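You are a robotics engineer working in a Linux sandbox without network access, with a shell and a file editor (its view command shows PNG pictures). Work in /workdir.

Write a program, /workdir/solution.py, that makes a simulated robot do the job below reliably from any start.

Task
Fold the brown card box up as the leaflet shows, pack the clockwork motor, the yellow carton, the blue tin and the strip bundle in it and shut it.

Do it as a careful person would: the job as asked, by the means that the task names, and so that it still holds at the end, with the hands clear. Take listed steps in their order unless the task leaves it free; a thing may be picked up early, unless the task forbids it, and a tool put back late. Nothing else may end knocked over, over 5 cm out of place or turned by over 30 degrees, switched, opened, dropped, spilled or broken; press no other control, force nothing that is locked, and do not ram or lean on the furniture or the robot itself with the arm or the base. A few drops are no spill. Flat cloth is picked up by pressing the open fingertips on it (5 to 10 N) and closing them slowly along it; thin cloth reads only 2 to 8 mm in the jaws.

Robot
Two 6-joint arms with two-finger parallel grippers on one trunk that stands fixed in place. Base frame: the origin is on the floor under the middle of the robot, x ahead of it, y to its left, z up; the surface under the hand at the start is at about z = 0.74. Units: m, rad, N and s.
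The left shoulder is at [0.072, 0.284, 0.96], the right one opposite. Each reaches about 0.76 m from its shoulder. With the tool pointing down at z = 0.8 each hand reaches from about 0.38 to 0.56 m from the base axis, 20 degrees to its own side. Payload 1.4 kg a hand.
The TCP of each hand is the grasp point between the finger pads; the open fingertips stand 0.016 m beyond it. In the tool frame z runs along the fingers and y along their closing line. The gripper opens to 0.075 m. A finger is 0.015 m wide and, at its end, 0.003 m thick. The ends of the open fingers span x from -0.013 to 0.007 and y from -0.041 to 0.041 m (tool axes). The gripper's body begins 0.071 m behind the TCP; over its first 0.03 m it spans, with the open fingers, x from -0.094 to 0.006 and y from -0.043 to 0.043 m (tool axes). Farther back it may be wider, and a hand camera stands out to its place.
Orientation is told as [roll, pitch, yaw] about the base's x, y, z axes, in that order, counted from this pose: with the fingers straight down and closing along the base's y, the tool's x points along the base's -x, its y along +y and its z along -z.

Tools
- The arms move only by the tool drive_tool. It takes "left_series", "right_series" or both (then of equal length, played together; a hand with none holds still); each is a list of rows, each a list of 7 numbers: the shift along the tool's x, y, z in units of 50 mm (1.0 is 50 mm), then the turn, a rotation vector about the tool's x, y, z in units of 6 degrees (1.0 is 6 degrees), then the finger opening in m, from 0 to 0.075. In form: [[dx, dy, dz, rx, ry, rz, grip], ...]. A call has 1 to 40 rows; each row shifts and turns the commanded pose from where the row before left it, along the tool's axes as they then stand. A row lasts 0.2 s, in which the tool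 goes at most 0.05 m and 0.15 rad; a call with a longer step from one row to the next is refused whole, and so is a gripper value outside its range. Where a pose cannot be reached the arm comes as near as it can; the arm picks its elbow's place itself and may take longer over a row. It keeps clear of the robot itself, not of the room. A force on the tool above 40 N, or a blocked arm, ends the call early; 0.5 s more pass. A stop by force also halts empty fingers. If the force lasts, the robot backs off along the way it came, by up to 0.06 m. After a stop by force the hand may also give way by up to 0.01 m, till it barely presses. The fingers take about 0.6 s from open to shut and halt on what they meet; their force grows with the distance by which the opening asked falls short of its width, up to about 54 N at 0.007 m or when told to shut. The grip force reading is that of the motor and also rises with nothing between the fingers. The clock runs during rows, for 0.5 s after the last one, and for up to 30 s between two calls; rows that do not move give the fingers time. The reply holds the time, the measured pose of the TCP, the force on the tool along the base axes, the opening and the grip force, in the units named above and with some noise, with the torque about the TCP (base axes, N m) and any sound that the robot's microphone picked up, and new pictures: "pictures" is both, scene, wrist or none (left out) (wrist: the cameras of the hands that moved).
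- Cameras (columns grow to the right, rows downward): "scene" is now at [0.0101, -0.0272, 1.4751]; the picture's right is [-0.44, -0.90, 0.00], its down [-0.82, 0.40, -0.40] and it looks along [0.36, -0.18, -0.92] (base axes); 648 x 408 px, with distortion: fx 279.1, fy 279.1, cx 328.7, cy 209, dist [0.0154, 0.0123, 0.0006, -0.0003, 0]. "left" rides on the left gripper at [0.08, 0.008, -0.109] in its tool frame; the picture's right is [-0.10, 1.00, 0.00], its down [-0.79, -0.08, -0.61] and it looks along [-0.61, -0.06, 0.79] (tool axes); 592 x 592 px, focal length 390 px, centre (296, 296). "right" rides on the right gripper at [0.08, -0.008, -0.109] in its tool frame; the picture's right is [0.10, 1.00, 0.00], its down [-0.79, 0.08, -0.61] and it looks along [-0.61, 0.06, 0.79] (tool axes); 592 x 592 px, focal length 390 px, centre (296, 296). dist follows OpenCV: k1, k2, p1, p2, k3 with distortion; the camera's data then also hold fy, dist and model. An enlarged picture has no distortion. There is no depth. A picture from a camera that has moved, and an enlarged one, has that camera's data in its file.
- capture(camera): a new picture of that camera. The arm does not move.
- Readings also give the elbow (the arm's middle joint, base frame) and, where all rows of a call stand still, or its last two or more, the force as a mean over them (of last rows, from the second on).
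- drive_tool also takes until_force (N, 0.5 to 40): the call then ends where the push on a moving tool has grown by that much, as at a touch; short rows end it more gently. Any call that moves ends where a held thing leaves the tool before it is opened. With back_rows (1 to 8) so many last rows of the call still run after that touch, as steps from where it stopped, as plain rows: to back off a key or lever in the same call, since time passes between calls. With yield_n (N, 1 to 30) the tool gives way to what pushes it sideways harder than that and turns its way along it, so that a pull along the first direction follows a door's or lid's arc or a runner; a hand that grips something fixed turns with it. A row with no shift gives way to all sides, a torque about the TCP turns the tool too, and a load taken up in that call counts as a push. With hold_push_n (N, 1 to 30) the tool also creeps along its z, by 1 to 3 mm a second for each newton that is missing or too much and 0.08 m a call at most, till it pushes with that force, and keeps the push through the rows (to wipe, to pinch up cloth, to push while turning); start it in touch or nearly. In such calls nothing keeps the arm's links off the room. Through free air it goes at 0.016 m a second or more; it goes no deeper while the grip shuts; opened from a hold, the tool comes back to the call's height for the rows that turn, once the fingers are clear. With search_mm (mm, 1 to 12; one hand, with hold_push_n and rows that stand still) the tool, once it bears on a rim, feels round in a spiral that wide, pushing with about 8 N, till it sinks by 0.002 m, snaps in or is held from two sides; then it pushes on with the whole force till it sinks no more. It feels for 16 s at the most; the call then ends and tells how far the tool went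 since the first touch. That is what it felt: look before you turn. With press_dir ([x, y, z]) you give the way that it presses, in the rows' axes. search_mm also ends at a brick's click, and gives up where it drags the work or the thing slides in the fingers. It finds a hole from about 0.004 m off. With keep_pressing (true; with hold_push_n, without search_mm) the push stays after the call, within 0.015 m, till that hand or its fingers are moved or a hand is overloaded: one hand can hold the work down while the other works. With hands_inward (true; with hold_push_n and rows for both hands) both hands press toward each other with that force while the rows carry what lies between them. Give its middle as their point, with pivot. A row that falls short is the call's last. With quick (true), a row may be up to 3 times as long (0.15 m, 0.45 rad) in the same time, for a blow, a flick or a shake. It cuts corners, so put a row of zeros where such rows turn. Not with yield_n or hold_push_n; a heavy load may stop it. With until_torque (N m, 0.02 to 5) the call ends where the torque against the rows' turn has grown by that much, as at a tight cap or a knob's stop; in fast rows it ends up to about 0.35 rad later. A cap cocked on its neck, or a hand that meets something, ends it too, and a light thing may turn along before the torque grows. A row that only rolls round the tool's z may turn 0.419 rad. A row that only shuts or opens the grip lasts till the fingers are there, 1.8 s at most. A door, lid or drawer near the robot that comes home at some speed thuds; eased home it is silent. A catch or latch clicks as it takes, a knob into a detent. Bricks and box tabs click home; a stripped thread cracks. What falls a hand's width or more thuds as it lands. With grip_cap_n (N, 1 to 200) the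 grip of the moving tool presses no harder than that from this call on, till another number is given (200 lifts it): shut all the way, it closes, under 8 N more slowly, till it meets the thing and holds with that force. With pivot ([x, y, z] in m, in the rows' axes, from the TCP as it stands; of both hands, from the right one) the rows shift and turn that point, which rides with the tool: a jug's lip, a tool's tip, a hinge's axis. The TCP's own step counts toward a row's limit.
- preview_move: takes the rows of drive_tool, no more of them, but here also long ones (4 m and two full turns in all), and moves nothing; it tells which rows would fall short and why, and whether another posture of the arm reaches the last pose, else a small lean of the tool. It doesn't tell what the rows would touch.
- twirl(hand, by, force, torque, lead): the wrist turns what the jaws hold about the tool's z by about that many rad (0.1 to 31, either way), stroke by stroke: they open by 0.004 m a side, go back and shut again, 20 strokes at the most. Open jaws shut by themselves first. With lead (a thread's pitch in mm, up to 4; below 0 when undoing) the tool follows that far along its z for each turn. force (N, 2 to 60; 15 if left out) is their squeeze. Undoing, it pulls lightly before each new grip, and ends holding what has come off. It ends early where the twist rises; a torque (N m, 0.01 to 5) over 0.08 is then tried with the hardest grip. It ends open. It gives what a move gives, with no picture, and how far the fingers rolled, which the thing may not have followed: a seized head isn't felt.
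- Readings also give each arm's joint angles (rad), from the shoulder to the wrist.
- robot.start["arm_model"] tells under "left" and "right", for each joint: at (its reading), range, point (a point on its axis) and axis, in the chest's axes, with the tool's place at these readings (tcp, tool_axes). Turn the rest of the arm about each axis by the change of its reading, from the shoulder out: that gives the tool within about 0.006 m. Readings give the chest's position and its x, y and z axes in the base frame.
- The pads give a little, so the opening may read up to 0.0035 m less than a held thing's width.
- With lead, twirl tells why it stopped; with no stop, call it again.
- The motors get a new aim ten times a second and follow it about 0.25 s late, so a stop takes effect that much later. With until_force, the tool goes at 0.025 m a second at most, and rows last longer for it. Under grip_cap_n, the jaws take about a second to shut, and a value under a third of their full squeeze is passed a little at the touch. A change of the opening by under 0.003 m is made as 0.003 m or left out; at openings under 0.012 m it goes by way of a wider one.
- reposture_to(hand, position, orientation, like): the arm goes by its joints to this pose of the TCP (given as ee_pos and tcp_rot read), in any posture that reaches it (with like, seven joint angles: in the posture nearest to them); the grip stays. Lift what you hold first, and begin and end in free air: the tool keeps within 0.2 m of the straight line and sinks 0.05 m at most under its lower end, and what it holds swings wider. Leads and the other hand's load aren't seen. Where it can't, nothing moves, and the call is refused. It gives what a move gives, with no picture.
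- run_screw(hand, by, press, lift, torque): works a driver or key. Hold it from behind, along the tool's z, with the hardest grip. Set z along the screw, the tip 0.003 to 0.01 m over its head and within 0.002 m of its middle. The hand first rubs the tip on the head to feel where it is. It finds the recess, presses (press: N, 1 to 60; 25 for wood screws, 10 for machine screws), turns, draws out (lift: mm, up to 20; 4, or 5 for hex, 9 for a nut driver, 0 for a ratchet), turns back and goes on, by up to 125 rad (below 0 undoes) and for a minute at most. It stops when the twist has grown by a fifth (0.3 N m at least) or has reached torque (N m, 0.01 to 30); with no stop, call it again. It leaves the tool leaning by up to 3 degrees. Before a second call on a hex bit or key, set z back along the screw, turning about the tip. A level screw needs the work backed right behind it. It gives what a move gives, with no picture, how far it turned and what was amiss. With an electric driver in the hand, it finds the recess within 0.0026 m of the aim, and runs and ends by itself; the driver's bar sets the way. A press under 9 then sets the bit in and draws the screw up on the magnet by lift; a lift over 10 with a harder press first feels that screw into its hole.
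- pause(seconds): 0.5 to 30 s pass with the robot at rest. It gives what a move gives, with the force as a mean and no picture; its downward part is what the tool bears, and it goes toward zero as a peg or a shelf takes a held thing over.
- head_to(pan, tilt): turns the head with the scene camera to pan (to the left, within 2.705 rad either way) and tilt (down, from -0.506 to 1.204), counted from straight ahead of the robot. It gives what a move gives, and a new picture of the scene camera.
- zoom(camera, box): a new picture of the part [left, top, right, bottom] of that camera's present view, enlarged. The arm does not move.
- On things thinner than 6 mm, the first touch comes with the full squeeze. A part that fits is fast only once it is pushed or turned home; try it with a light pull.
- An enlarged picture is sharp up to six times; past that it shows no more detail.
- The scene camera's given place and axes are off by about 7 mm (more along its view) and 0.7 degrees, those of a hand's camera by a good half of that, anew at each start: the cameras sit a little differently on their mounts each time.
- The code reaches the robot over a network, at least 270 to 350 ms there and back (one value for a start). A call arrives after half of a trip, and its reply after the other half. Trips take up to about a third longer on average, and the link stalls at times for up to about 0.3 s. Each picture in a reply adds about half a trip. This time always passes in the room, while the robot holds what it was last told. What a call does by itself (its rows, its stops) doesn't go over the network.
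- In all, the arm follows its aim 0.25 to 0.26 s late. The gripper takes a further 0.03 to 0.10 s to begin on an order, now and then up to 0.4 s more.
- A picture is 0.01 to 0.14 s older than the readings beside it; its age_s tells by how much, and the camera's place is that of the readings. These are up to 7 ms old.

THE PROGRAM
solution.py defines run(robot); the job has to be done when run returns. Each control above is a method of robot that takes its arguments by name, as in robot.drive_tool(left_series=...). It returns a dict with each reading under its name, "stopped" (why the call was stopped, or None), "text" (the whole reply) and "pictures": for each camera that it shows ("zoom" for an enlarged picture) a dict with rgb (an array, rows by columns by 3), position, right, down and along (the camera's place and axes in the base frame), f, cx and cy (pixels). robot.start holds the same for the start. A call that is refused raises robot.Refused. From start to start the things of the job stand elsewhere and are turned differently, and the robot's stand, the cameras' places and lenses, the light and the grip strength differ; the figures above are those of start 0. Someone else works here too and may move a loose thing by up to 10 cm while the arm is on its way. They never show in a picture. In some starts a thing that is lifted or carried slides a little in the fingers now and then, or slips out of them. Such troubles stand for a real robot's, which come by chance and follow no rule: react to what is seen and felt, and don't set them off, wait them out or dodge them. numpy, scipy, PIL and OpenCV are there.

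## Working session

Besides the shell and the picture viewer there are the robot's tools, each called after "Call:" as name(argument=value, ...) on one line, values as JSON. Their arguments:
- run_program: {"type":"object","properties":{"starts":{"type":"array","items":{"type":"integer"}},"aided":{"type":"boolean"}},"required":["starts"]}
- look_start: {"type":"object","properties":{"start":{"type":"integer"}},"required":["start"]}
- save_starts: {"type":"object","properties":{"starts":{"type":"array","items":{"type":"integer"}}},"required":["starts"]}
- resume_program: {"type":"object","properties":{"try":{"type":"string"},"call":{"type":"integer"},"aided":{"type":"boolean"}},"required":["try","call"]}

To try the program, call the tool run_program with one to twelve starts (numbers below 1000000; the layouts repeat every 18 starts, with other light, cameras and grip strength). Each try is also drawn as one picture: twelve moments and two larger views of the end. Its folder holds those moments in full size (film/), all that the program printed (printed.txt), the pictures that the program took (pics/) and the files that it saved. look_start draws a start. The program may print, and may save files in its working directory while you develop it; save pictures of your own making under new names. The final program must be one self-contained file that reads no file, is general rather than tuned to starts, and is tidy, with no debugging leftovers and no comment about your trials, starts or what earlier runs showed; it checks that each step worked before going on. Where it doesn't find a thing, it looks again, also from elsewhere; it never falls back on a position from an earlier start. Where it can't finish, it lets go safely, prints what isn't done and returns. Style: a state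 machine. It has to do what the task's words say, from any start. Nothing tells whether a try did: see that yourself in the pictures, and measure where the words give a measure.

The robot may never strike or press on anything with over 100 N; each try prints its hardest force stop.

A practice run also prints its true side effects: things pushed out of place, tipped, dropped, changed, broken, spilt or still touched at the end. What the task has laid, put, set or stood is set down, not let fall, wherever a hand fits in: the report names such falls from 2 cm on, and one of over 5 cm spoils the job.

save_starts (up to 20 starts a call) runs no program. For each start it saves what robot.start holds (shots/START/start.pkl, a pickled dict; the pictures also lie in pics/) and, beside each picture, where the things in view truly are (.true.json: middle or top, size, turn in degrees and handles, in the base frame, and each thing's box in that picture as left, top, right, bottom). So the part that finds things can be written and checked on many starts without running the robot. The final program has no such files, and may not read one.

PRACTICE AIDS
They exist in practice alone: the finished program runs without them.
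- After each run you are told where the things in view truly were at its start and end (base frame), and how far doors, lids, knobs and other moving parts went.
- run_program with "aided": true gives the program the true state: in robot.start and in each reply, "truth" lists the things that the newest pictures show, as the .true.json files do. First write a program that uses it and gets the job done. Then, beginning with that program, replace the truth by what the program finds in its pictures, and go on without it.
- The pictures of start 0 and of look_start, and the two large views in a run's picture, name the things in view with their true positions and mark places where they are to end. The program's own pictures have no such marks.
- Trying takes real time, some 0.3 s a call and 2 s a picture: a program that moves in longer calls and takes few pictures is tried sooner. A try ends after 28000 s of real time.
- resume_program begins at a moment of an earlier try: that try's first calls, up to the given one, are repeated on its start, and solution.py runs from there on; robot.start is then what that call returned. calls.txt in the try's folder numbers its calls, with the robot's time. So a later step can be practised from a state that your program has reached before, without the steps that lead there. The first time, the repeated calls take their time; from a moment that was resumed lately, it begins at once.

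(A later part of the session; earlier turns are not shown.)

```bash
cd /workdir && cat prog/8_run.py prog/2_box.py prog/dev.py
```

```text
# ---------------------------------------------------------------- the state machine

State = namedtuple('State', 'reached act then')
MOST_TRIES = 5


def folded_to(crease, least, *groups):
    """A check that a crease stands at this angle or more. It asks a little less after each completed try."""
    return lambda rig, tries: look(rig, *groups)[crease] >= least - 4 * max(tries - 1, 0)


def done_once(rig, tries):
    if rig.box is not None:
        look(rig)
    return tries > 0


def inner_wall_is_down(rig, tries):
    angles = look(rig, FRONT_RANGES, {'inner': INNER_RANGE})
    return tries > 0 and angles['front'] > 80


def is_packed(name, rig, tries):
    look(rig, LID_RANGES)
    return in_tray(rig, find_thing(rig, name))


def lid_is_down(rig, tries):
    angles = look(rig, LID_RANGES)
    return angles['back'] > 80 and angles['back'] + angles['lid'] > 167


def lid_is_home(rig, tries):
    if not lid_is_down(rig, tries):
        raise Failed('the lid has sprung open', 'shut the lid')
    return tries > 0


def wing_is_up(wing, rig, tries):
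    return folded_to(wing, 87, LID_RANGES, {wing: WING_RANGE})(rig, tries) and tries > 0


def make_states():
    sides = ({'near': (0, 98)}, {'far': (0, 98)})
    steps = [('survey', done_once, survey),
             ('raise the near side', folded_to('near', 45, *sides), raise_near_side)]
    steps += [(f'crease the {side} side', folded_to(side, 79, *sides), partial(crease_side, side=side)) for side in ('far', 'near')]
    for side in ('near', 'far'):
        ear = side + ' front ear'
        steps += [('fold the ' + ear, folded_to(ear, 72, {side: SIDE_RANGE, ear: EAR_RANGE}), partial(fold_front_ear, side=side))]
    steps += [(f'right the {side} side', done_once, partial(right_side, side=side)) for side in ('far', 'near')]
    steps += [('raise the front wall', folded_to('front', 30, {'front': (0, 92), 'top': (0, 60)}), raise_front_wall),
              ('fold the inner wall', inner_wall_is_down, fold_inner_wall), ('press the tabs home', done_once, press_tabs)]
    for side in ('near', 'far'):
        ear = side + ' back ear'
        steps += [('fold the ' + ear, folded_to(ear, 74, {ear: EAR_RANGE}), partial(fold_back_ear, side=side))]
    steps += [('raise the back wall', folded_to('lid', 14, LID_RANGES), raise_back_wall)]
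    for side in ('near', 'far'):
        wing = side + ' wing'
        steps += [('fold the ' + wing, partial(wing_is_up, wing), partial(fold_wing, side=side))]
    steps += [('fold the flap', folded_to('flap', 55, LID_RANGES, {'flap': FLAP_RANGE}), fold_flap),
              ('place the tray', done_once, place_tray)]
    steps += [('pack the ' + name, partial(is_packed, name), partial(pack, name=name)) for name in SIZES]
    steps += [('shut the lid', lid_is_down, shut_lid), ('press the lid home', lid_is_home, press_lid)]
    following = [step[0] for step in steps[1:]] + [None]
    return {name: State(reached, act, then) for (name, reached, act), then in zip(steps, following)}


STATES = make_states()


def work(rig, name):
    """Each state looks whether its aim is reached: if so the next one follows, if not it acts and looks again."""
    names, begun, completed = list(STATES), Counter(), Counter()
    while name is not None:
        state = STATES[name]
        try:
            if state.reached(rig, completed[name]):
                name = state.then
            elif begun[name] >= MOST_TRIES:
                break
            else:
                state.act(rig)
                begun[name] += 1
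                completed[name] += 1
        except (Failed, rig.robot.Refused) as trouble:
            print(f'{name}: {trouble}')
            let_go(rig)
            begun[name] += 1
            if begun[name] > MOST_TRIES:
                break
            if getattr(trouble, 'redo', None):
                for earlier in names[names.index(trouble.redo):names.index(name) + 1]:
                    completed[earlier] = 0
                name = trouble.redo
    if name is None:
        print('The box is folded, packed and shut.')
    else:
        print('Not done: ' + ', '.join(names[names.index(name):]) + '.')


def run(robot):
    work(Rig(robot), 'survey')
# ---------------------------------------------------------------- box model
# Box axes (mm): origin on the table under the middle of the base, y toward the lid, z up.

CARD = 3.0


def mirrored(points):
    return points + [(-x, y) for x, y in points[::-1]]


def make_panels():
    """Each panel's parent, a point on its crease, the crease's axis and its outline on the flat blank."""
    panels = {
        'base': (None, (0, 0), (1, 0), mirrored([(91.5, -81.5), (91.5, 81.5)])),
        'front': ('base', (0, -81.5), (-1, 0), mirrored([(93, -136.7), (93, -81.5)])),
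        'top': ('front', (0, -136.7), (-1, 0), mirrored([(89.4, -143.3), (89.4, -136.7)])),
        'inner': ('top', (0, -143.3), (-1, 0), mirrored([(33, -197), (35, -200), (66, -200), (68, -197), (87.2, -197), (89.3, -143.3)])),
        'back': ('base', (0, 81.5), (1, 0), mirrored([(92.8, 81.5), (92.8, 136.7)])),
        'lid': ('back', (0, 136.7), (1, 0), mirrored([(88, 136.7), (88, 289.7)])),
        'flap': ('lid', (0, 289.7), (1, 0), mirrored([(83, 289.7), (70.4, 335.8)])),
    }
    side = [(91.5, -78.3), (146.8, -78.3), (146.8, 78.3), (91.5, 78.3)]
    ear = [(94.8, 78.3), (145, 78.3), (145, 118.5), (135.4, 138), (94.8, 138)]
    wing = [(87, 143.3), (97, 145.8), (106, 151.5), (113.7, 160.4), (123, 173.8), (134, 194.2), (134, 263.8), (87, 283.3)]
    for s, name in ((1, 'near'), (-1, 'far')):
        panels[name] = ('base', (s * 91.5, 0), (0, -s), [(s * x, y) for x, y in side[::s]])
        panels[name + ' back ear'] = (name, (0, 78.3), (1, 0), [(s * x, y) for x, y in ear[::s]])
        panels[name + ' front ear'] = (name, (0, -78.3), (-1, 0), [(s * x, -y) for x, y in ear[::-s]])
        panels[name + ' wing'] = ('lid', (s * 87, 0), (0, -s), [(s * x, y) for x, y in wing[::s]])
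    return panels


PANELS = make_panels()


def inside(polygon, points):
    a = np.asarray(polygon, float)
    b = np.roll(a, -1, 0)
    x, y = points[:, :1], points[:, 1:2]
    crossing = ((a[:, 1] > y) != (b[:, 1] > y)) & (x < a[:, 0] + (y - a[:, 1]) * (b - a)[:, 0] / ((b - a)[:, 1] + 1e-9))
    return crossing.sum(1) % 2 == 1


def cut_edges(name, step=5.0):
    """Points along a panel's cut edges on the flat blank, with their outward normals."""
    corners = np.array(PANELS[name][3], float)
    points, normals = [], []
    for a, b in zip(corners, np.roll(corners, -1, 0)):
        length = np.linalg.norm(b - a)
        along = (b - a) / length
        for s in np.arange(2.5, length - 2, step):
            points.append(a + s * along)
            normals.append((along[1], -along[0]))
    points, normals = np.reshape(points, (-1, 2)), np.reshape(normals, (-1, 2))
    joined = np.any([inside(panel[3], points + 0.8 * normals) for panel in PANELS.values()], 0)
    return points[~joined], normals[~joined]


EDGES = {name: cut_edges(name) for name in PANELS}


class Box:
    """Where the box stands and how far each crease is folded (degrees)."""

    def __init__(self, x, y, yaw, angles=None):
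        self.pose = np.array([x, y, yaw], float)
        self.origin = np.array([x, y, TABLE])
        self.R = turn(Z, yaw)
        self.angles = dict.fromkeys(PANELS, 0.0) | (angles or {})

    def folded(self, angles):
        return Box(*self.pose, self.angles | angles)

    def at(self, x, y, z):
        return self.origin + self.R @ [x, y, z] / 1000

    def local(self, p):
        return (p - self.origin) @ self.R * 1000

    def frame(self, name):
        """Rotation and shift that take a panel's points from the flat blank (m) to the room."""
        parent, pivot, axis, _ = PANELS[name]
        if parent is None:
            return self.R, self.origin
        R, shift = self.frame(parent)
        fold, pivot = turn([*axis, 0], self.angles[name]), np.array([*pivot, CARD / 2]) / 1000
        return R @ fold, shift + R @ (pivot - fold @ pivot)

    def on(self, name, points):
        R, shift = self.frame(name)
        return np.asarray(points, float) @ R.T / 1000 + shift

    def tool(self, yaw, about_x=0.0, about_y=0.0):
        """Tool axes: fingers down, camera on the box's +x, turned by yaw, then tilted about the box's axes."""
        return self.R @ turn(Y, about_y) @ turn(X, about_x) @ turn(Z, yaw + 180) @ DOWN




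# ================================================================ dev hooks
import pickle, time, zlib, base64, sys, traceback, os
_log = open('log.txt', 'w', buffering=1)
np.set_printoptions(precision=1, suppress=True, linewidth=200)
def log(*a): print(*a, file=_log)
NAMES = {'left side': 'far', 'right side': 'near', 'left front ear': 'far front ear', 'right front ear': 'near front ear', 'front wall': 'front', 'wall top': 'top', 'inner wall': 'inner',
         'left back ear': 'far back ear', 'right back ear': 'near back ear', 'back wall': 'back', 'lid': 'lid', 'left lid wing': 'far wing', 'right lid wing': 'near wing', 'lid flap': 'flap'}
SHORT = {'far': 'FS', 'near': 'NS', 'far front ear': 'FFE', 'near front ear': 'NFE', 'front': 'FW', 'top': 'WT', 'inner': 'IW', 'far back ear': 'FBE', 'near back ear': 'NBE', 'back': 'BW', 'lid': 'LID', 'far wing': 'FWG', 'near wing': 'NWG', 'flap': 'FL'}
f0 = lambda v: ' '.join('%.0f' % x for x in v)
class Counted:
    def __init__(s, robot, n=0): s._r, s.n, s.start, s.Refused = robot, n, robot.start, robot.Refused; s.truth = robot.start.get('truth', []); s.t = 0
    def __getattr__(s, name):
        def f(**k):
            s.n += 1; r = getattr(s._r, name)(**k)
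            s.truth = r.get('truth', s.truth); s.t = r.get('t', s.t)
            return r
        return f
def truth(rig):
    T = {t['name']: t for t in rig.robot.truth}
    if 'brown card box' not in T: return None
    b = T['brown card box']; pose = np.array([*b['centre'][:2], b['yaw'] % 360])
    B = Box(*pose); g = getattr(rig, 'gauge', None)
    if g is not None:
        a, c = g; B = Box(*(c[:2] + turn(Z, c[2] - a[2])[:2, :2] @ (pose[:2] - a[:2])), pose[2] + c[2] - a[2])
    B.seen = {v: T['brown card box ' + k]['now'] for k, v in NAMES.items() if 'brown card box ' + k in T}; B.tilt = b['tilt']; B.raw = pose
    return B
def tline(rig, only=None):
    T = truth(rig)
    if T is None or rig.box is None: return ''
    last = rig.__dict__.setdefault('last', {}); out = []
    for k in SHORT:
        if k in T.seen and (abs(T.seen[k] - last.get(k, 0)) > 1.5 if only is None else k in only): out.append('%s%.0f' % (SHORT[k], T.seen[k])); last[k] = T.seen[k]
    return '| %s %.0f%s %s' % (f0(rig.box.local(T.origin)[:2]), (T.pose[2] - rig.box.pose[2] + 180) % 360 - 180, '/%.0f' % T.tilt if T.tilt else '', ' '.join(out))
_move = Rig.move
def move(self, tracks, *a, **k):
    who = sys._getframe(1).f_code.co_name
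    try: _move(self, tracks, *a, **k)
    finally:
        B = self.box or AHEAD; out = []
        for h in tracks:
            A = self.arms[h]
            out.append('%s[%s]e[%s]F[%s]%s' % (h[0], f0(B.local(A.p)), f0((A.p - A.goal.p) @ B.R * 1000), f0(A.force @ B.R), 'o%.1f' % (A.opening * 1000) if A.opening > 0.0005 else ''))
        for h in ():
            A = self.arms[h]
            if 0:
                J = jacobian(h, A.q); F = np.array(self.reply[h + '_ft_force']); M = np.array(self.reply[h + '_wrist_torque']) - np.cross(TIP * A.R[:, 2], F)
                qc = A.q - J.T @ np.r_[F, M] / STIFFNESS
                out.append('d[%s]' % f0((fk(h, qc)[0] - A.command[0]) @ B.R * 1000))
        log('    ~' if who == 'travel' else '    .', self.robot.n, *out, tline(self))
        for A in self.arms.values():
            if np.linalg.norm(A.force + self.reply.get(A.hand + '_ft_force', -A.force)) > 14: log('  !ODD', A.hand, A.force, self.reply[A.hand + '_ft_force'])
        for line in self.reply['text'].split('\n'):
            if line.strip() and not line.startswith(('t:', 'left_', 'right_', 'chest', 'head pan', 'left joints allow', 'right joints allow', 'stops so far', 'truth')): log('  #', line[:170])
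Rig.move = move
_settle = Rig.settle
def settle(self, hand):
    A = self.arms[hand]; e0 = A.p - A.goal.p; _settle(self, hand); e = (A.p - A.goal.p) * 1000
    log('  !sync' if np.abs(np.r_[e, e0 * 1000]).max() > 7 else '    s', hand[0], f0(e0 * 1000), '->', f0(e))
Rig.settle = settle
_drive = Rig.drive
def drive(self, rows, options):
    stop = _drive(self, rows, options)
    if stop and 'left the tool' in stop: log('    stop', list(rows), stop[:60])
    return stop
Rig.drive = drive
_choose = choose
_room = room; WHY = None
def room(rig, hand, goals, other=None, avoid=NOTHING, handled=NOTHING, load=0.0):
    v = _room(rig, hand, goals, other, avoid, handled, load)
    if WHY is not None:
        arm = rig.arms[hand]
        for k, g in enumerate(goals):
            told, (lies, play) = arm.joints_for(g), ik(hand, g.p, g.R); lim = np.minimum(told - Q_LOW, Q_HIGH - told); T, L = capsules(hand, told, g.grip), capsules(hand, lies, g.grip)
            (b, r), (w, z) = beads(L[2:-4]), beads(L[2:], 9)
            d = {'J%d' % (lim.argmin() + 1): .15 * lim.min(), 'play': .15 * play, 'bend': .15 * (told[2] - FORE_BEND - .15), 'body': min(body_clearance(T), body_clearance(L)), 'low': (b[:, 2] - r).min() - TABLE - .005,
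                 'wall': rig.wall + .02 - (b[:, 1] + r).max(), 'leaf': (leaflet_distance(rig, w) - z).min(), 'avoid': (cKDTree(avoid).query(w, distance_upper_bound=.09)[0] - z).min(), 'arm': 1 if other is None else clearance(np.vstack([T, L]), other) - .01}
            n = min(d, key=d.get); WHY.append((d[n], '%s%s@%d' % (hand[0], n, k)))
    return v
def choose(room_of, *ranges, **k):
    global WHY
    t = time.process_time(); r = _choose(room_of, *ranges, **k); WHY = []; m = room_of(*r); who = sys._getframe(1).f_code.co_name + (':' + min(WHY)[1] if WHY and m < 0.004 else ''); WHY = None
    if m < 0.004 or who not in ('travel', 'looking_at'): log('  ' + ('!' if m < 0.002 else ' ') + 'choose', who, r, '%.0f' % (m * 1000), '%.1fs' % (time.process_time() - t))
    return r
_look = look
def look(rig, *groups):
    t = time.process_time(); a = _look(rig, *groups); names = [n for g in groups for n in g]
    log('  look', rig.robot.n, np.round(rig.box.pose * [1000, 1000, 1]), ' '.join('%s%.0f' % (SHORT[n], a[n]) for n in names), 'm%.0f' % (100 * MIS[0]), tline(rig, names))
    return a
MIS = [0]; _misfit = Sight.misfit
def misfit(self, box): MIS[0] = _misfit(self, box); return MIS[0]
Sight.misfit = misfit
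_cu = check_unmoved
def check_unmoved(rig):
    try: _cu(rig)
    finally:
        if MIS[0] > 0.05: log('  !unmoved m%.0f' % (100 * MIS[0]))
_cal = calibrate
def calibrate(rig, box, shots):
    B = _cal(rig, box, shots); rig.gauge = None; T = truth(rig)
    if T: rig.gauge = (T.raw, B.pose)
    if len(shots) > 1: log('  cal', ''.join((s[0] or 'h')[0] for s in shots), T and (B.pose - T.raw) * [1000, 1000, 1], [(np.degrees(a.offset).round(1), (a.mount[:3] * 1000).round(1)) for a in rig.arms.values()])
    return B
_td = Rig.touch_down
def touch_down(self, hand, goal):
    _td(self, hand, goal); log('    bias', hand, round(self.arms[hand].bias[2] * 1000, 1))
Rig.touch_down = touch_down
_pp = plan_packing
def plan_packing(rig, hand, name, thing):
    t = time.process_time(); hold, place = _pp(rig, hand, name, thing)
    av = np.vstack([raised_card(rig.box), thing_points({o: p for o, p in rig.things.items() if o != name})])
    m = [room(rig, hand, [g, above(g, .08)], avoid=av) * 1000 for g in (widened(grasp_of(name, thing, *hold)), grasp_of(name, place, *hold, CARD))]
    T = {t['name']: t for t in rig.robot.truth}.get(name)
    log('  ' + ('!' if min(m) < 2 else ' ') + 'pack', hand, np.round(thing.pose * [1000, 1000, 1]), T and (T['centre'], T['yaw']), hold, f0(rig.box.local(place.origin)[:2]), round(place.pose[2] - rig.box.pose[2]), 'room', f0(m), '%.1fs' % (time.process_time() - t))
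    return hold, place
def plain(v):
    if isinstance(v, Box): return ('Box', v.pose, v.angles)
    if isinstance(v, dict): return {k: plain(x) for k, x in v.items()}
    return v
def unplain(v):
    if isinstance(v, tuple) and len(v) == 3 and isinstance(v[0], str) and v[0] == 'Box': return Box(*v[1], v[2])
    if isinstance(v, dict): return {k: unplain(x) for k, x in v.items()}
    return v
def save(rig, name):
    d = plain({k: v for k, v in rig.__dict__.items() if k not in ('robot', 'reply', 'arms', 'scene')})
    arms = {h: dict(a.__dict__, goal=a.goal.__dict__) for h, a in rig.arms.items()}
    open('state_%02d.txt' % list(STATES).index(name), 'w').write(base64.b64encode(zlib.compress(pickle.dumps((rig.robot.n, name, d, dict(rig.scene.__dict__, rgb=None), arms)))).decode())
def load(robot, text):
    n, name, d, sc, arms = pickle.loads(zlib.decompress(base64.b64decode(text)))
    rig = object.__new__(Rig); rig.misfit = 0; rig.__dict__.update(unplain(d), robot=Counted(robot, n), reply=robot.start, arms={}, scene=object.__new__(View)); rig.scene.__dict__.update(sc)
    for h, a in arms.items():
        rig.arms[h] = object.__new__(Arm); rig.arms[h].__dict__.update(a, goal=Goal(**a['goal']))
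    return rig, name
class Stop(Exception): pass
SEEN = set()
def hooked(i, name, st):
    def reached(rig, tries):
        if name not in SEEN:
            SEEN.add(name); save(rig, name); log('== %d %s call %d t%.0f' % (i, name, rig.robot.n, rig.robot.t))
            if i == 1: log('  room: edge %.3f wall %.2f leaflet' % (rig.edge, rig.wall), rig.leaflet.pose.round(3).tolist(), {k.split()[1]: np.round(v.pose * [1000, 1000, 1]).tolist() for k, v in rig.things.items()})
            if i >= UNTIL: raise Stop()
        return st.reached(rig, tries)
    def act(rig):
        try: st.act(rig)
        except Exception as e: log('  !FAIL', name, str(e)[:200]); raise
    return State(reached, act, st.then)
STATES.update({n: hooked(i, n, s) for i, (n, s) in enumerate(STATES.items())})
def run(robot):
    try: work(*(load(robot, STATE) if STATE else (Rig(Counted(robot)), 'survey'))); log('== end')
    except Stop: pass
    except Exception: log('  !EXC', *[l for l in traceback.format_exc().split('\n') if l.strip(' ^~')][-7:])
```

```bash
cd /workdir && cat prog/5_arm.py
```

```text
# ---------------------------------------------------------------- arms

OPEN = 0.075
FREE = (0, 0, 0)
APEX = np.array([0.006, 0.0, -0.002])


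class Failed(Exception):
    """A step did not work out; it may name an earlier state that has to be done again."""

    def __init__(self, why, redo=None):
        super().__init__(why)
        self.redo = redo


class Goal:
    """A true fingertip pose, the opening, and the force with which the hand is to push there."""

    def __init__(self, p, R, grip=0.0, force=FREE):
        self.p, self.R, self.grip, self.force = np.array(p, float), R, grip, np.array(force, float)

    def but(self, shift=(0, 0, 0), **changes):
        return Goal(**(dict(p=self.p + shift, R=self.R, grip=self.grip, force=self.force) | changes))

    def toward(self, other, t):
        return Goal(self.p + t * (other.p - self.p), matrix(t * rotvec(other.R @ self.R.T)) @ self.R,
                    self.grip + t * (other.grip - self.grip), self.force + t * (other.force - self.force))


def above(goal, height, **changes):
    return goal.but(shift=(0, 0, height), force=FREE, **changes)


def with_approach(*goals):
    return [*goals, *[above(goal, 0.09) for goal in goals]]


class Arm:
    """Turns true poses into commands, and readings into true poses, with the arm's measured faults."""

    def __init__(self, hand, reply):
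        self.hand = hand
        self.offset = np.zeros(6)
        self.mount = np.zeros(6)
        self.bias = np.zeros(3)
        self.rebase(reply)

    def reading(self, reply):
        R = Rot.from_euler('xyz', reply[self.hand + '_tcp_rot']).as_matrix() @ DOWN
        return np.array(reply[self.hand + '_ee_pos']) + TIP * R[:, 2], R

    def rebase(self, reply):
        self.command = self.reading(reply)
        self.update(reply)
        self.goal = Goal(self.p, self.R, self.opening * (self.opening > 0.012))

    def update(self, reply):
        self.q = ik(self.hand, *self.reading(reply))[0]
        self.opening = reply[self.hand + '_opening']
        torque = STIFFNESS * (ik(self.hand, *self.command)[0] - self.q)
        self.sag = FLEX * (holding_torque(self.hand, self.q) + torque)
        self.p, self.R = fk(self.hand, self.q + self.offset - self.sag)[:2]
        self.p -= self.bias
        self.force = np.linalg.lstsq(jacobian(self.hand, self.q)[:3].T / [[4], [4], [4], [1], [1], [1]], torque / [4, 4, 4, 1, 1, 1], rcond=None)[0]

    def joints_for(self, goal):
        q = ik(self.hand, goal.p + self.bias, goal.R)[0]
        torque = jacobian(self.hand, q)[:3].T @ goal.force
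        return q - self.offset + FLEX * (holding_torque(self.hand, q) + torque) + torque / STIFFNESS

    def command_for(self, goal):
        """Where a joint would pass its end, the fingertips keep their place and the hand gives up some of its attitude."""
        q = self.joints_for(goal)
        within = np.clip(q, Q_LOW + 0.005, Q_HIGH - 0.005)
        if (q != within).any() and np.abs(q - within).max() < 0.35:
            q = self.joints_for(goal.but(R=fk(self.hand, within)[1] @ fk(self.hand, q)[1].T @ goal.R))
            q = np.clip(q, Q_LOW + 0.005, Q_HIGH - 0.005)
        return fk(self.hand, q)[:2]

    def row(self, goal):
        (p0, R0), (p1, R1) = self.command, self.command_for(goal)
        self.command, self.goal = (p1, R1), goal
        shift = R0.T @ (p1 - TIP * R1[:, 2] - p0 + TIP * R0[:, 2])
        return [*map(float, shift / 0.05), *map(float, rotvec(R0.T @ R1) / np.radians(6)), float(np.clip(goal.grip, 0, OPEN))]

    def camera_change(self, view, q, sag, offset, mount):
        """Shift and turn from where a hand camera is read to be to where it truly is."""
        (p0, R0), (p1, R1) = fk(self.hand, q)[:2], fk(self.hand, q + offset - sag)[:2]
        position = p1 + R1 @ (mount[:3] + matrix(mount[3:]) @ R0.T @ (view.position - p0))
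        return np.r_[position - view.position, rotvec(R1 @ matrix(mount[3:]) @ R0.T)]

    def true_view(self, view):
        return view.moved(self.camera_change(view, self.q, self.sag, self.offset, self.mount))

    def measure_mount(self, view):
        """Finds the camera's place against the open fingertips that it sees."""
        apexes = finger_apexes(view)
        if apexes is None:
            return None
        p, R = fk(self.hand, self.q)[:2]
        rays = np.array([view.ray(apex) @ R for apex in apexes])
        depth = np.linalg.lstsq(np.c_[-rays[0], rays[1]], [0, self.opening + 0.0026, 0], rcond=None)[0]
        error = APEX - (view.position - p) @ R - depth @ rays / 2
        return error if np.abs(error).max() < 0.012 else None


class Rig:
    """Both arms, the cameras, and what is known of the room."""

    def __init__(self, robot):
        self.robot = robot
        self.reply = robot.start
        self.arms = {hand: Arm(hand, robot.start) for hand in HANDS}
        self.gain = {camera: white_balance(camera, picture) for camera, picture in robot.start['pictures'].items()}
        self.scene = View(robot.start['pictures']['scene'], self.gain['scene'])
        self.scene_change = np.zeros(6)
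        self.edge, self.wall = table_extent(self.scene)
        self.wall = max(self.wall, 0.36)
        self.box = self.leaflet = None
        self.things = {}
        self.clicks = self.misfit = 0

    def rows_needed(self, hand, a, b, pace, spin):
        (p0, R0), (p1, R1) = self.arms[hand].command_for(a), self.arms[hand].command_for(b)
        return max(np.linalg.norm(p1 - p0) / pace, np.linalg.norm(rotvec(R0.T @ R1)) / spin)

    def plan(self, tracks, pace, spin):
        now = {hand: self.arms[hand].goal for hand in tracks}
        rows = {hand: [] for hand in tracks}
        for k in range(max(map(len, tracks.values()))):
            then = {hand: track[min(k, len(track) - 1)] for hand, track in tracks.items()}
            count = int(max(self.rows_needed(hand, now[hand], then[hand], pace, spin) for hand in tracks)) + 1
            for hand in tracks:
                rows[hand] += [now[hand].toward(then[hand], (i + 1) / count) for i in range(count)]
            now = then
        return rows

    def move(self, tracks, pace=0.035, spin=0.11, rest=0, carrying=False, **options):
        """Plays each hand's list of goals in step with the other's; pace and spin are per row, rest is in rows."""
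        rows = {hand: goals + goals[-1:] * rest for hand, goals in self.plan(tracks, pace, spin).items()}
        holds, restarts = {hand: [arm.goal] for hand, arm in self.arms.items()}, 0
        while any(rows.values()):
            stop = self.drive({hand: goals[:40] for hand, goals in rows.items()}, options)
            if stop is None:
                rows = {hand: goals[40:] for hand, goals in rows.items()}
                continue
            row = re.search(r'row (\d+)', stop)
            restarts += 1
            if carrying or 'left the tool' not in stop or row is None or restarts > 4:
                raise Failed('a move was cut short: ' + stop)
            rows = self.plan(holds | {hand: goals[int(row[1]) - 1:] for hand, goals in rows.items()}, pace, spin)

    def drive(self, rows, options):
        """One call of the arms' tool. Tells why it was cut short, if it was: the hands then aim at where they are."""
        before = {hand: (arm.command, arm.goal) for hand, arm in self.arms.items()}
        series = {hand + '_series': [self.arms[hand].row(goal) for goal in goals] for hand, goals in rows.items()}
        try:
            self.reply = self.robot.drive_tool(**series, **options)
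        except self.robot.Refused as refusal:
            for hand, arm in self.arms.items():
                arm.command, arm.goal = before[hand]
            raise Failed(f'a move was refused: {refusal}') from refusal
        self.clicks += sum(line.count('click') for line in self.reply['text'].splitlines() if line.startswith('heard'))
        stop, short = self.reply['stopped'], [hand for hand in rows if f'{hand} hand out of reach' in self.reply['text']]
        for hand, arm in self.arms.items():
            (arm.rebase if stop or hand in short else arm.update)(self.reply)
        return stop or ('out of reach' if short else None)

    def settle(self, hand):
        """Gives a free arm its command as a whole pose, which clears what stops and long sums of steps have left in it."""
        arm = self.arms[hand]
        p, R = arm.command
        try:
            self.reply = self.robot.reposture_to(hand=hand, position=list(map(float, p - TIP * R[:, 2])),
                                                 orientation=list(map(float, Rot.from_matrix(R @ DOWN).as_euler('xyz'))),
                                                 like=list(self.reply[hand + '_joint angles']))
        except self.robot.Refused:
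            arm.rebase(self.reply)
        arm.update(self.reply)

    def touch_down(self, hand, goal):
        """Lowers the fingertips on to the surface that their goal lies on, and learns how far their height is off."""
        arm = self.arms[hand]
        for depth in (-0.002, 0.002, 0.006):
            self.move({hand: [goal.but(shift=-depth * Z, force=-1.5 * Z)]}, pace=0.012, rest=1)
            if arm.force[2] < -8:
                break
        error = np.clip(arm.p[2] - goal.p[2], -0.006, 0.009)
        arm.bias[2] += error
        arm.goal = arm.goal.but(shift=-error * Z)
        arm.update(self.reply)

    def ease_off(self, hand):
        """Raises fingertips that bear so hard on the table that they stick to it."""
        arm = self.arms[hand]
        for _ in range(4):
            if arm.force[2] > -6.5:
                break
            arm.bias[2] += 0.001
            self.move({hand: [arm.goal]}, rest=1)

    def hand_view(self, hand):
        return View(self.robot.capture(camera=hand)['pictures'][hand], self.gain[hand])

    def aim_head(self, pan, tilt):
        self.scene = View(self.robot.head_to(pan=pan, tilt=tilt)['pictures']['scene'], self.gain['scene'])
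        self.scene_change = np.zeros(6)

    def wide_view(self):
        return View(self.robot.capture(camera='scene')['pictures']['scene'], self.gain['scene']).moved(self.scene_change)

    def close_view(self, points, margin=8):
        """The head camera's enlarged picture round some points."""
        pixels = self.scene.moved(self.scene_change).project(np.asarray(points))
        low, high = np.maximum(pixels.min(0) - margin, 0), np.minimum(pixels.max(0) + margin, self.scene.size)
        picture = self.robot.zoom(camera='scene', box=[int(v) for v in (*low, *high)])['pictures']['zoom']
        return View(picture, self.gain['scene']).moved(self.scene_change)

    def hidden(self, view):
        """Where the arms and the robot's plate stand in a picture of the head camera."""
        plate = np.array([(x, y, 0.89) for x in (0.05, 0.162) for y in (-0.42, 0.42)])
        mask = silhouette(view, plate, 0, view.rgb.shape[:2])
        for arm in self.arms.values():
            middles, radii = beads(capsules(arm.hand, arm.q + arm.offset, arm.opening), 12)
            sizes = (radii + 0.015) * view.focal[0] / np.maximum((middles - view.position) @ view.axes[2], 0.05)
            for pixel, size in zip(np.clip(view.project(middles), -1e4, 1e4), sizes):
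                cv2.circle(mask, (int(pixel[0]), int(pixel[1])), int(size), 1, -1)
        return mask > 0


def calibrate(rig, box, shots):
    """Fits the blank's place and the faults of arms and cameras to the places found for the cameras."""
    guess = box.pose

    def misfit(x):
        centre, spin = box.origin + [x[0], x[1], 0], rot(Z, x[2])
        parts = [x[3:6] / 0.005, x[6:9] / 0.008]
        for i in range(2):
            parts += [x[9 + 9 * i:15 + 9 * i] / [0.01, 0.01, 0.025, 0.03, 0.03, 0.04], x[15 + 9 * i:18 + 9 * i] / 0.005]
        for hand, view, q, sag, found, weight in shots:
            if hand is None:
                change = x[3:9]
            else:
                arm, own = rig.arms[hand], x[9 + 9 * HANDS.index(hand):][:9]
                change = arm.camera_change(view, q, sag, own[:6], np.r_[arm.mount[:3], own[6:]])
            position = box.origin + spin.T @ (view.position + change[:3] - centre)
            parts.append(weight @ np.r_[position - view.position - found[:3], rotvec(spin.T @ matrix(change[3:]) @ matrix(found[3:]).T)])
        return np.concatenate(parts)

    fit = least_squares(misfit, np.zeros(27), loss='soft_l1', f_scale=2.0, x_scale=0.005, max_nfev=20)
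    x = fit.x
    rig.scene_change = x[3:9]
    for i, hand in enumerate(HANDS):
        arm = rig.arms[hand]
        arm.offset, arm.mount[3:] = x[9 + 9 * i:15 + 9 * i], x[15 + 9 * i:18 + 9 * i]
        arm.goal = Goal(*fk(hand, ik(hand, *arm.command)[0] + arm.offset - arm.sag)[:2], arm.goal.grip)
        arm.update(rig.reply)
    return Box(guess[0] + x[0], guess[1] + x[1], guess[2] + np.degrees(x[2]))


def shot(rig, hand, view, box):
    """One picture's evidence for calibrate, or None if the blank's outline is not found in it."""
    if hand is None:
        found, play = locate_camera(view, box, (20, 8, 4, 3), np.repeat([0.01, 0.015], 3)), 1e-8 * np.eye(6)
        q = sag = None
    else:
        found = locate_camera(view, box, (45, 25, 12, 6, 3, 3), np.repeat([0.012, 0.06], 3))
        q, sag = rig.arms[hand].q, rig.arms[hand].sag
        _, _, places, axes = fk(hand, q)
        lever = np.vstack([np.cross(axes, view.position - places).T, axes.T])
        play = lever @ lever.T * 0.0025 ** 2 + 1e-7 * np.eye(6)
    if found is None:
        return None
    spread = np.linalg.inv(found[1] + np.eye(6)) + play
    return hand, view, q, sag, found[0], np.linalg.cholesky(np.linalg.inv(spread)).T
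```

```bash
cd /workdir && cat prog/6_plan.py
```

```text
# ---------------------------------------------------------------- poses

AHEAD = Box(0, 0, 180)
BLADE = np.array([(6 - t * (13 + 0.75 * h), s * (3 + 0.123 * h), -h) for h in range(0, 80, 5) for t in np.linspace(0, 1, 5) for s in (1, -1)])


def cos_sin(degrees):
    return np.cos(np.radians(degrees)), np.sin(np.radians(degrees))


def other_hand(hand):
    return HANDS[1 - HANDS.index(hand)]


def attitude(box, hand, lean, pitch, yaw):
    """Tool axes: the hand leans to its own side, pitches away from the robot, and has its camera toward the robot at yaw 0."""
    return box.tool(-SIDE[hand] * yaw, SIDE[hand] * lean, pitch)


def fingertip(box, point, R, grip=0.0, force=FREE, pad=None):
    """A goal in the box's axes for the shut fingertips, or for the tip of the finger on the side that pad points to."""
    p = box.at(*point) - 0.005 * np.clip(-5 * R[2, 0], -1, 1) * R[:, 0]
    if pad is not None:
        p -= np.sign(R[:, 1] @ box.R @ pad) * grip / 2 * R[:, 1]
    return Goal(p, R, grip, box.R @ np.array(force, float))


def finger(box, hand, point, lean, pitch, yaw, grip=0.0, force=FREE, pad=None):
    return fingertip(box, point, attitude(box, hand, lean, pitch, yaw), grip, force, pad)


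def lengthwise(box, hand, y, z, lean, pitch, grip, force=FREE, pad=None):
    """A goal on the blank's middle line with the jaws closing along it; pad is the outer finger unless it is given."""
    R = turn(box.R @ X, SIDE[hand] * lean) @ box.tool(0, 0, pitch)
    return fingertip(box, (0, y, z), R, grip, force, -SIDE[hand] * Y if pad is None else pad)


def first_touch(box, name, spot, R):
    """Where the shut fingers, with their tips at a spot of the flat blank, reach deepest into a panel's outer face (mm)."""
    M, shift = box.frame(name)
    local = np.vstack([(box.on(name, (*spot, 0)) + BLADE @ R.T / 1000 - shift) @ M * 1000, (*spot, 0)])
    local = local[inside(PANELS[name][3], local)]
    return local[local[:, 2].argmax()]


def against(box, name, spot, R, force=0.0, gap=0.0):
    """A goal for the shut fingers to lie against a panel's outer face."""
    inward = box.frame(name)[0][:, 2]
    return Goal(box.on(name, (*spot, -first_touch(box, name, spot, R)[2] - gap)), R, 0.0, inward * force)


def clamp(box, name, spot, facing, slant, grip=0.0, force=FREE):
    """A goal for the jaws on both faces of a panel, reaching in from the lid's end of the blank."""
    R = box.frame(name)[0] @ turn(Z, slant) @ np.column_stack([facing * X, facing * Z, -Y])
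    return Goal(box.on(name, (*spot, CARD / 2)) + 0.003 * R[:, 0], R, grip, box.R @ np.array(force, float))


# ---------------------------------------------------------------- planning


def panel_points(name, step=14.0):
    corners = np.array(PANELS[name][3], float)
    grid = np.stack(np.meshgrid(*[np.arange(a + 3, b, step) for a, b in zip(corners.min(0), corners.max(0))]), -1).reshape(-1, 2)
    points = np.vstack([grid[inside(corners, grid)], EDGES[name][0][::2], corners])
    return np.c_[points, np.full(len(points), CARD / 2)]


POINTS = {name: panel_points(name) for name in PANELS}
NOTHING = np.empty((0, 3))


def card_points(box):
    return np.vstack([box.on(name, POINTS[name]) for name in PANELS])


def raised_card(*boxes):
    points = np.vstack([card_points(box) for box in boxes])
    return points[points[:, 2] > TABLE + 0.015]


def thing_points(things):
    """Points on the tops of the things."""
    points = [NOTHING]
    for name, thing in things.items():
        rim = corners_of(name)[1::2]
        rim = np.vstack([rim + t * (np.roll(rim, 1, 0) - rim) for t in np.arange(0, 1, len(rim) / 16)])
        points.append(thing.on('base', np.vstack([rim, rim * [0.5, 0.5, 1]])))
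    return np.vstack(points)


def leaflet_distance(rig, points):
    if rig.leaflet is None:
        return np.ones(len(points))
    beyond, along, height = rig.leaflet.local(points).T / 1000
    return np.max([0.24 * height - beyond, np.abs(along) - LEAFLET, height - 0.32], 0)


def links(rig, hand, goals):
    """Capsules of an arm at its goals, both where it is told to go and where it comes to lie."""
    postures = [(rig.arms[hand].joints_for(goal), goal.grip) for goal in goals]
    postures += [(ik(hand, goal.p, goal.R)[0], goal.grip) for goal in goals if goal.force.any()]
    return np.vstack([capsules(hand, *posture) for posture in postures])


def room(rig, hand, goals, other=None, avoid=NOTHING, handled=NOTHING, load=0.0):
    """The least room (m) that an arm has at these goals: to its joints' ends, the robot, the room and the other arm's links.

    The whole arm, and a load of the given radius, keeps off the points to avoid; only the fingers may meet handled ones."""
    arm = rig.arms[hand]
    trees = [cKDTree(points) for points in (avoid, handled)]
    least = np.inf
    for goal in goals:
        told, (lies, play) = arm.joints_for(goal), ik(hand, goal.p, goal.R)
        least = min(least, 0.15 * min(play, (told - Q_LOW).min(), (Q_HIGH - told).min(), told[2] - FORE_BEND - 0.15))
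        if least < -0.02:
            return least
        told, lies = capsules(hand, told, goal.grip), capsules(hand, lies, goal.grip)
        (body, radii), (fingers, widths) = beads(lies[2:-4]), beads(lies[-4:], 9)
        whole, sizes = np.vstack([body, fingers, goal.p]), np.r_[radii, widths, load]
        least = min(least, body_clearance(told), body_clearance(lies), (body[:, 2] - radii).min() - TABLE - 0.005,
                    rig.wall + 0.02 - (body[:, 1] + radii).max(), (leaflet_distance(rig, whole) - sizes).min(),
                    (trees[0].query(whole, distance_upper_bound=0.09)[0] - sizes).min(),
                    (trees[1].query(body, distance_upper_bound=0.09)[0] - radii).min())
        if other is not None:
            least = min(least, clearance(np.vstack([told, lies]), other) - 0.01)
    return least


def choose(room_of, *ranges, enough=0.02):
    """Settings, one from each range, that leave enough room or else the most; a range lists its values by preference."""
    picks = (0,) * len(ranges)
    known = {}

    def merit(picks):
        if picks not in known:
            known[picks] = min(room_of(*[values[k] for values, k in zip(ranges, picks)]), enough) - 0.0006 * sum(picks)
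        return known[picks]

    while merit(picks) < enough - 0.001:
        best = max([picks[:i] + (k,) + picks[i + 1:] for i, values in enumerate(ranges) for k in range(len(values))], key=merit)
        if merit(best) <= merit(picks) < enough / 5:
            best = max(map(tuple, np.random.default_rng(len(known)).integers(list(map(len, ranges)), size=(40, len(ranges)))), key=merit)
        if merit(best) <= merit(picks):
            break
        picks = best
    return [values[k] for values, k in zip(ranges, picks)]


def travel(rig, hand, goal, load=0.0, **options):
    """Takes a hand through free air to a goal, on an arch over what is in the way."""
    start = rig.arms[hand].goal
    q0, q1 = ik(hand, start.p, start.R)[0], ik(hand, goal.p, goal.R)[0]
    other = links(rig, other_hand(hand), [rig.arms[other_hand(hand)].goal])
    card = NOTHING if rig.box is None else raised_card(rig.box)

    def way(up, ahead, aside):
        goals = []
        for t in np.linspace(0, 1, 11)[1:]:
            p, R = fk(hand, q0 + t * (q1 - q0))[:2]
            grip = start.grip + t * (goal.grip - start.grip)
            goals.append(Goal(p + np.sin(np.pi * t) ** 0.7 * np.array([ahead, aside, up]) * (t < 1), R, grip))
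        return goals

    def space(*arch):
        goals = way(*arch)[:-1]
        return min(room(rig, hand, goals, other, card, load=load), min(g.p[2] for g in goals) - TABLE - 0.025 - load)

    rig.move({hand: way(*choose(space, (0, 0.03, 0.06, 0.1, 0.14), (0, 0.04, -0.04, 0.08, -0.08), (0, 0.05, -0.05)))},
             pace=0.045, spin=0.14, carrying=load > 0, **options)


def lag(rig, hand):
    """How far, on the level, a hand has come to rest short of its goal."""
    return (rig.arms[hand].goal.p - rig.arms[hand].p) * (X + Y)


def check_arrival(rig, hand, within=0.016):
    if np.linalg.norm(rig.arms[hand].goal.p - rig.arms[hand].p) > within:
        raise Failed('the hand was held up on its way')


def park(rig, hand):
    """Takes a hand out of the head camera's view of the table."""
    arm = rig.arms[hand]
    place = (0.33, min(rig.wall - 0.13, 0.36) if hand == 'left' else -0.44, 1.03)
    for _ in range(2):
        if np.linalg.norm(arm.goal.p - place) < 0.01:
            return
        travel(rig, hand, Goal(place, attitude(AHEAD, hand, 0, 15, 0), arm.goal.grip))
        rig.settle(hand)


def let_go(rig):
    """Frees both hands from whatever they hold or press on, and parks them."""
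    def here(hand):
        arm = rig.arms[hand]
        return Goal(arm.p, arm.R, min(arm.opening + 0.02, OPEN) if arm.opening > 0.001 else 0.0)

    def withdraw(hand):
        start = rig.arms[hand].goal

        def clear(back, up, ahead):
            return start.but(shift=up * Z + ahead * X - back * start.R[:, 2], force=FREE)

        if start.p[2] < TABLE + 0.25:
            other = links(rig, other_hand(hand), [rig.arms[other_hand(hand)].goal])
            way = choose(lambda *way: room(rig, hand, [clear(*way)], other), (0.06, 0.03, 0), (0.02, 0.05, 0.08), (0, 0.02), enough=0.005)
            rig.move({hand: [clear(*way)]}, pace=0.02)
        park(rig, hand)

    def relax():
        rig.move({hand: [here(hand)] for hand in HANDS}, pace=0.02, rest=1, grip_cap_n=200)

    waiting = [relax] + [partial(withdraw, hand) for hand in HANDS]
    for _ in range(3):
        for move in list(waiting):
            try:
                move()
                waiting.remove(move)
            except Failed as trouble:
                print(f'letting go: {trouble}')


class Stroke:
    """Goals that a hand runs through in one go. It may have to end within some way of its goal, with card in the jaws,
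    on the table or skimming it."""

    def __init__(self, *goals, pace=0.035, rest=0, within=np.inf, grips=False, lands=False, skims=False):
        self.goals, self.pace, self.rest = list(goals), pace, rest
        self.within, self.grips, self.lands, self.skims = within, grips, lands, skims


def key_goals(strokes):
    return strokes[0].goals[:1] + [goal for stroke in strokes for goal in stroke.goals[::-2]]


def play(rig, hand, strokes):
    for stroke in strokes:
        if stroke.lands:
            rig.touch_down(hand, *stroke.goals)
        else:
            rig.move({hand: stroke.goals}, pace=stroke.pace, rest=stroke.rest)
        if stroke.skims:
            rig.ease_off(hand)
        check_arrival(rig, hand, stroke.within)
        if stroke.grips and not 0.0008 < rig.arms[hand].opening < 0.012:
            raise Failed('the jaws did not get the card')


def perform(rig, hand, strokes):
    """Goes to the strokes' start and plays them; the first stroke leads through free air."""
    travel(rig, hand, strokes[0].goals[0])
    check_arrival(rig, hand, 0.022)
    play(rig, hand, strokes[:1])
    check_arrival(rig, hand)
    play(rig, hand, strokes[1:])


def arrange(rig, hand, strokes, ways, hold, stances, card, enough=0.012):
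    """Settings for one hand's strokes and for the other hand's hold that keep them clear of each other and of the room."""
    helper, things = other_hand(hand), thing_points(rig.things) - 0.01 * Z
    avoid, other = np.vstack([things, card]), None
    for _ in range(2):
        way = choose(lambda *way: room(rig, hand, key_goals(strokes(*way)), other, things), *ways, enough=enough)
        busy = links(rig, hand, key_goals(strokes(*way)))
        stance = choose(lambda *stance: min(room(rig, helper, [hold(*stance)], busy, avoid),
                                            room(rig, helper, [above(hold(*stance), 0.09)]) + 0.015), *stances)
        other = links(rig, helper, [hold(*stance)])
        if clearance(busy, other) > 0.012:
            break
    return way, stance
```

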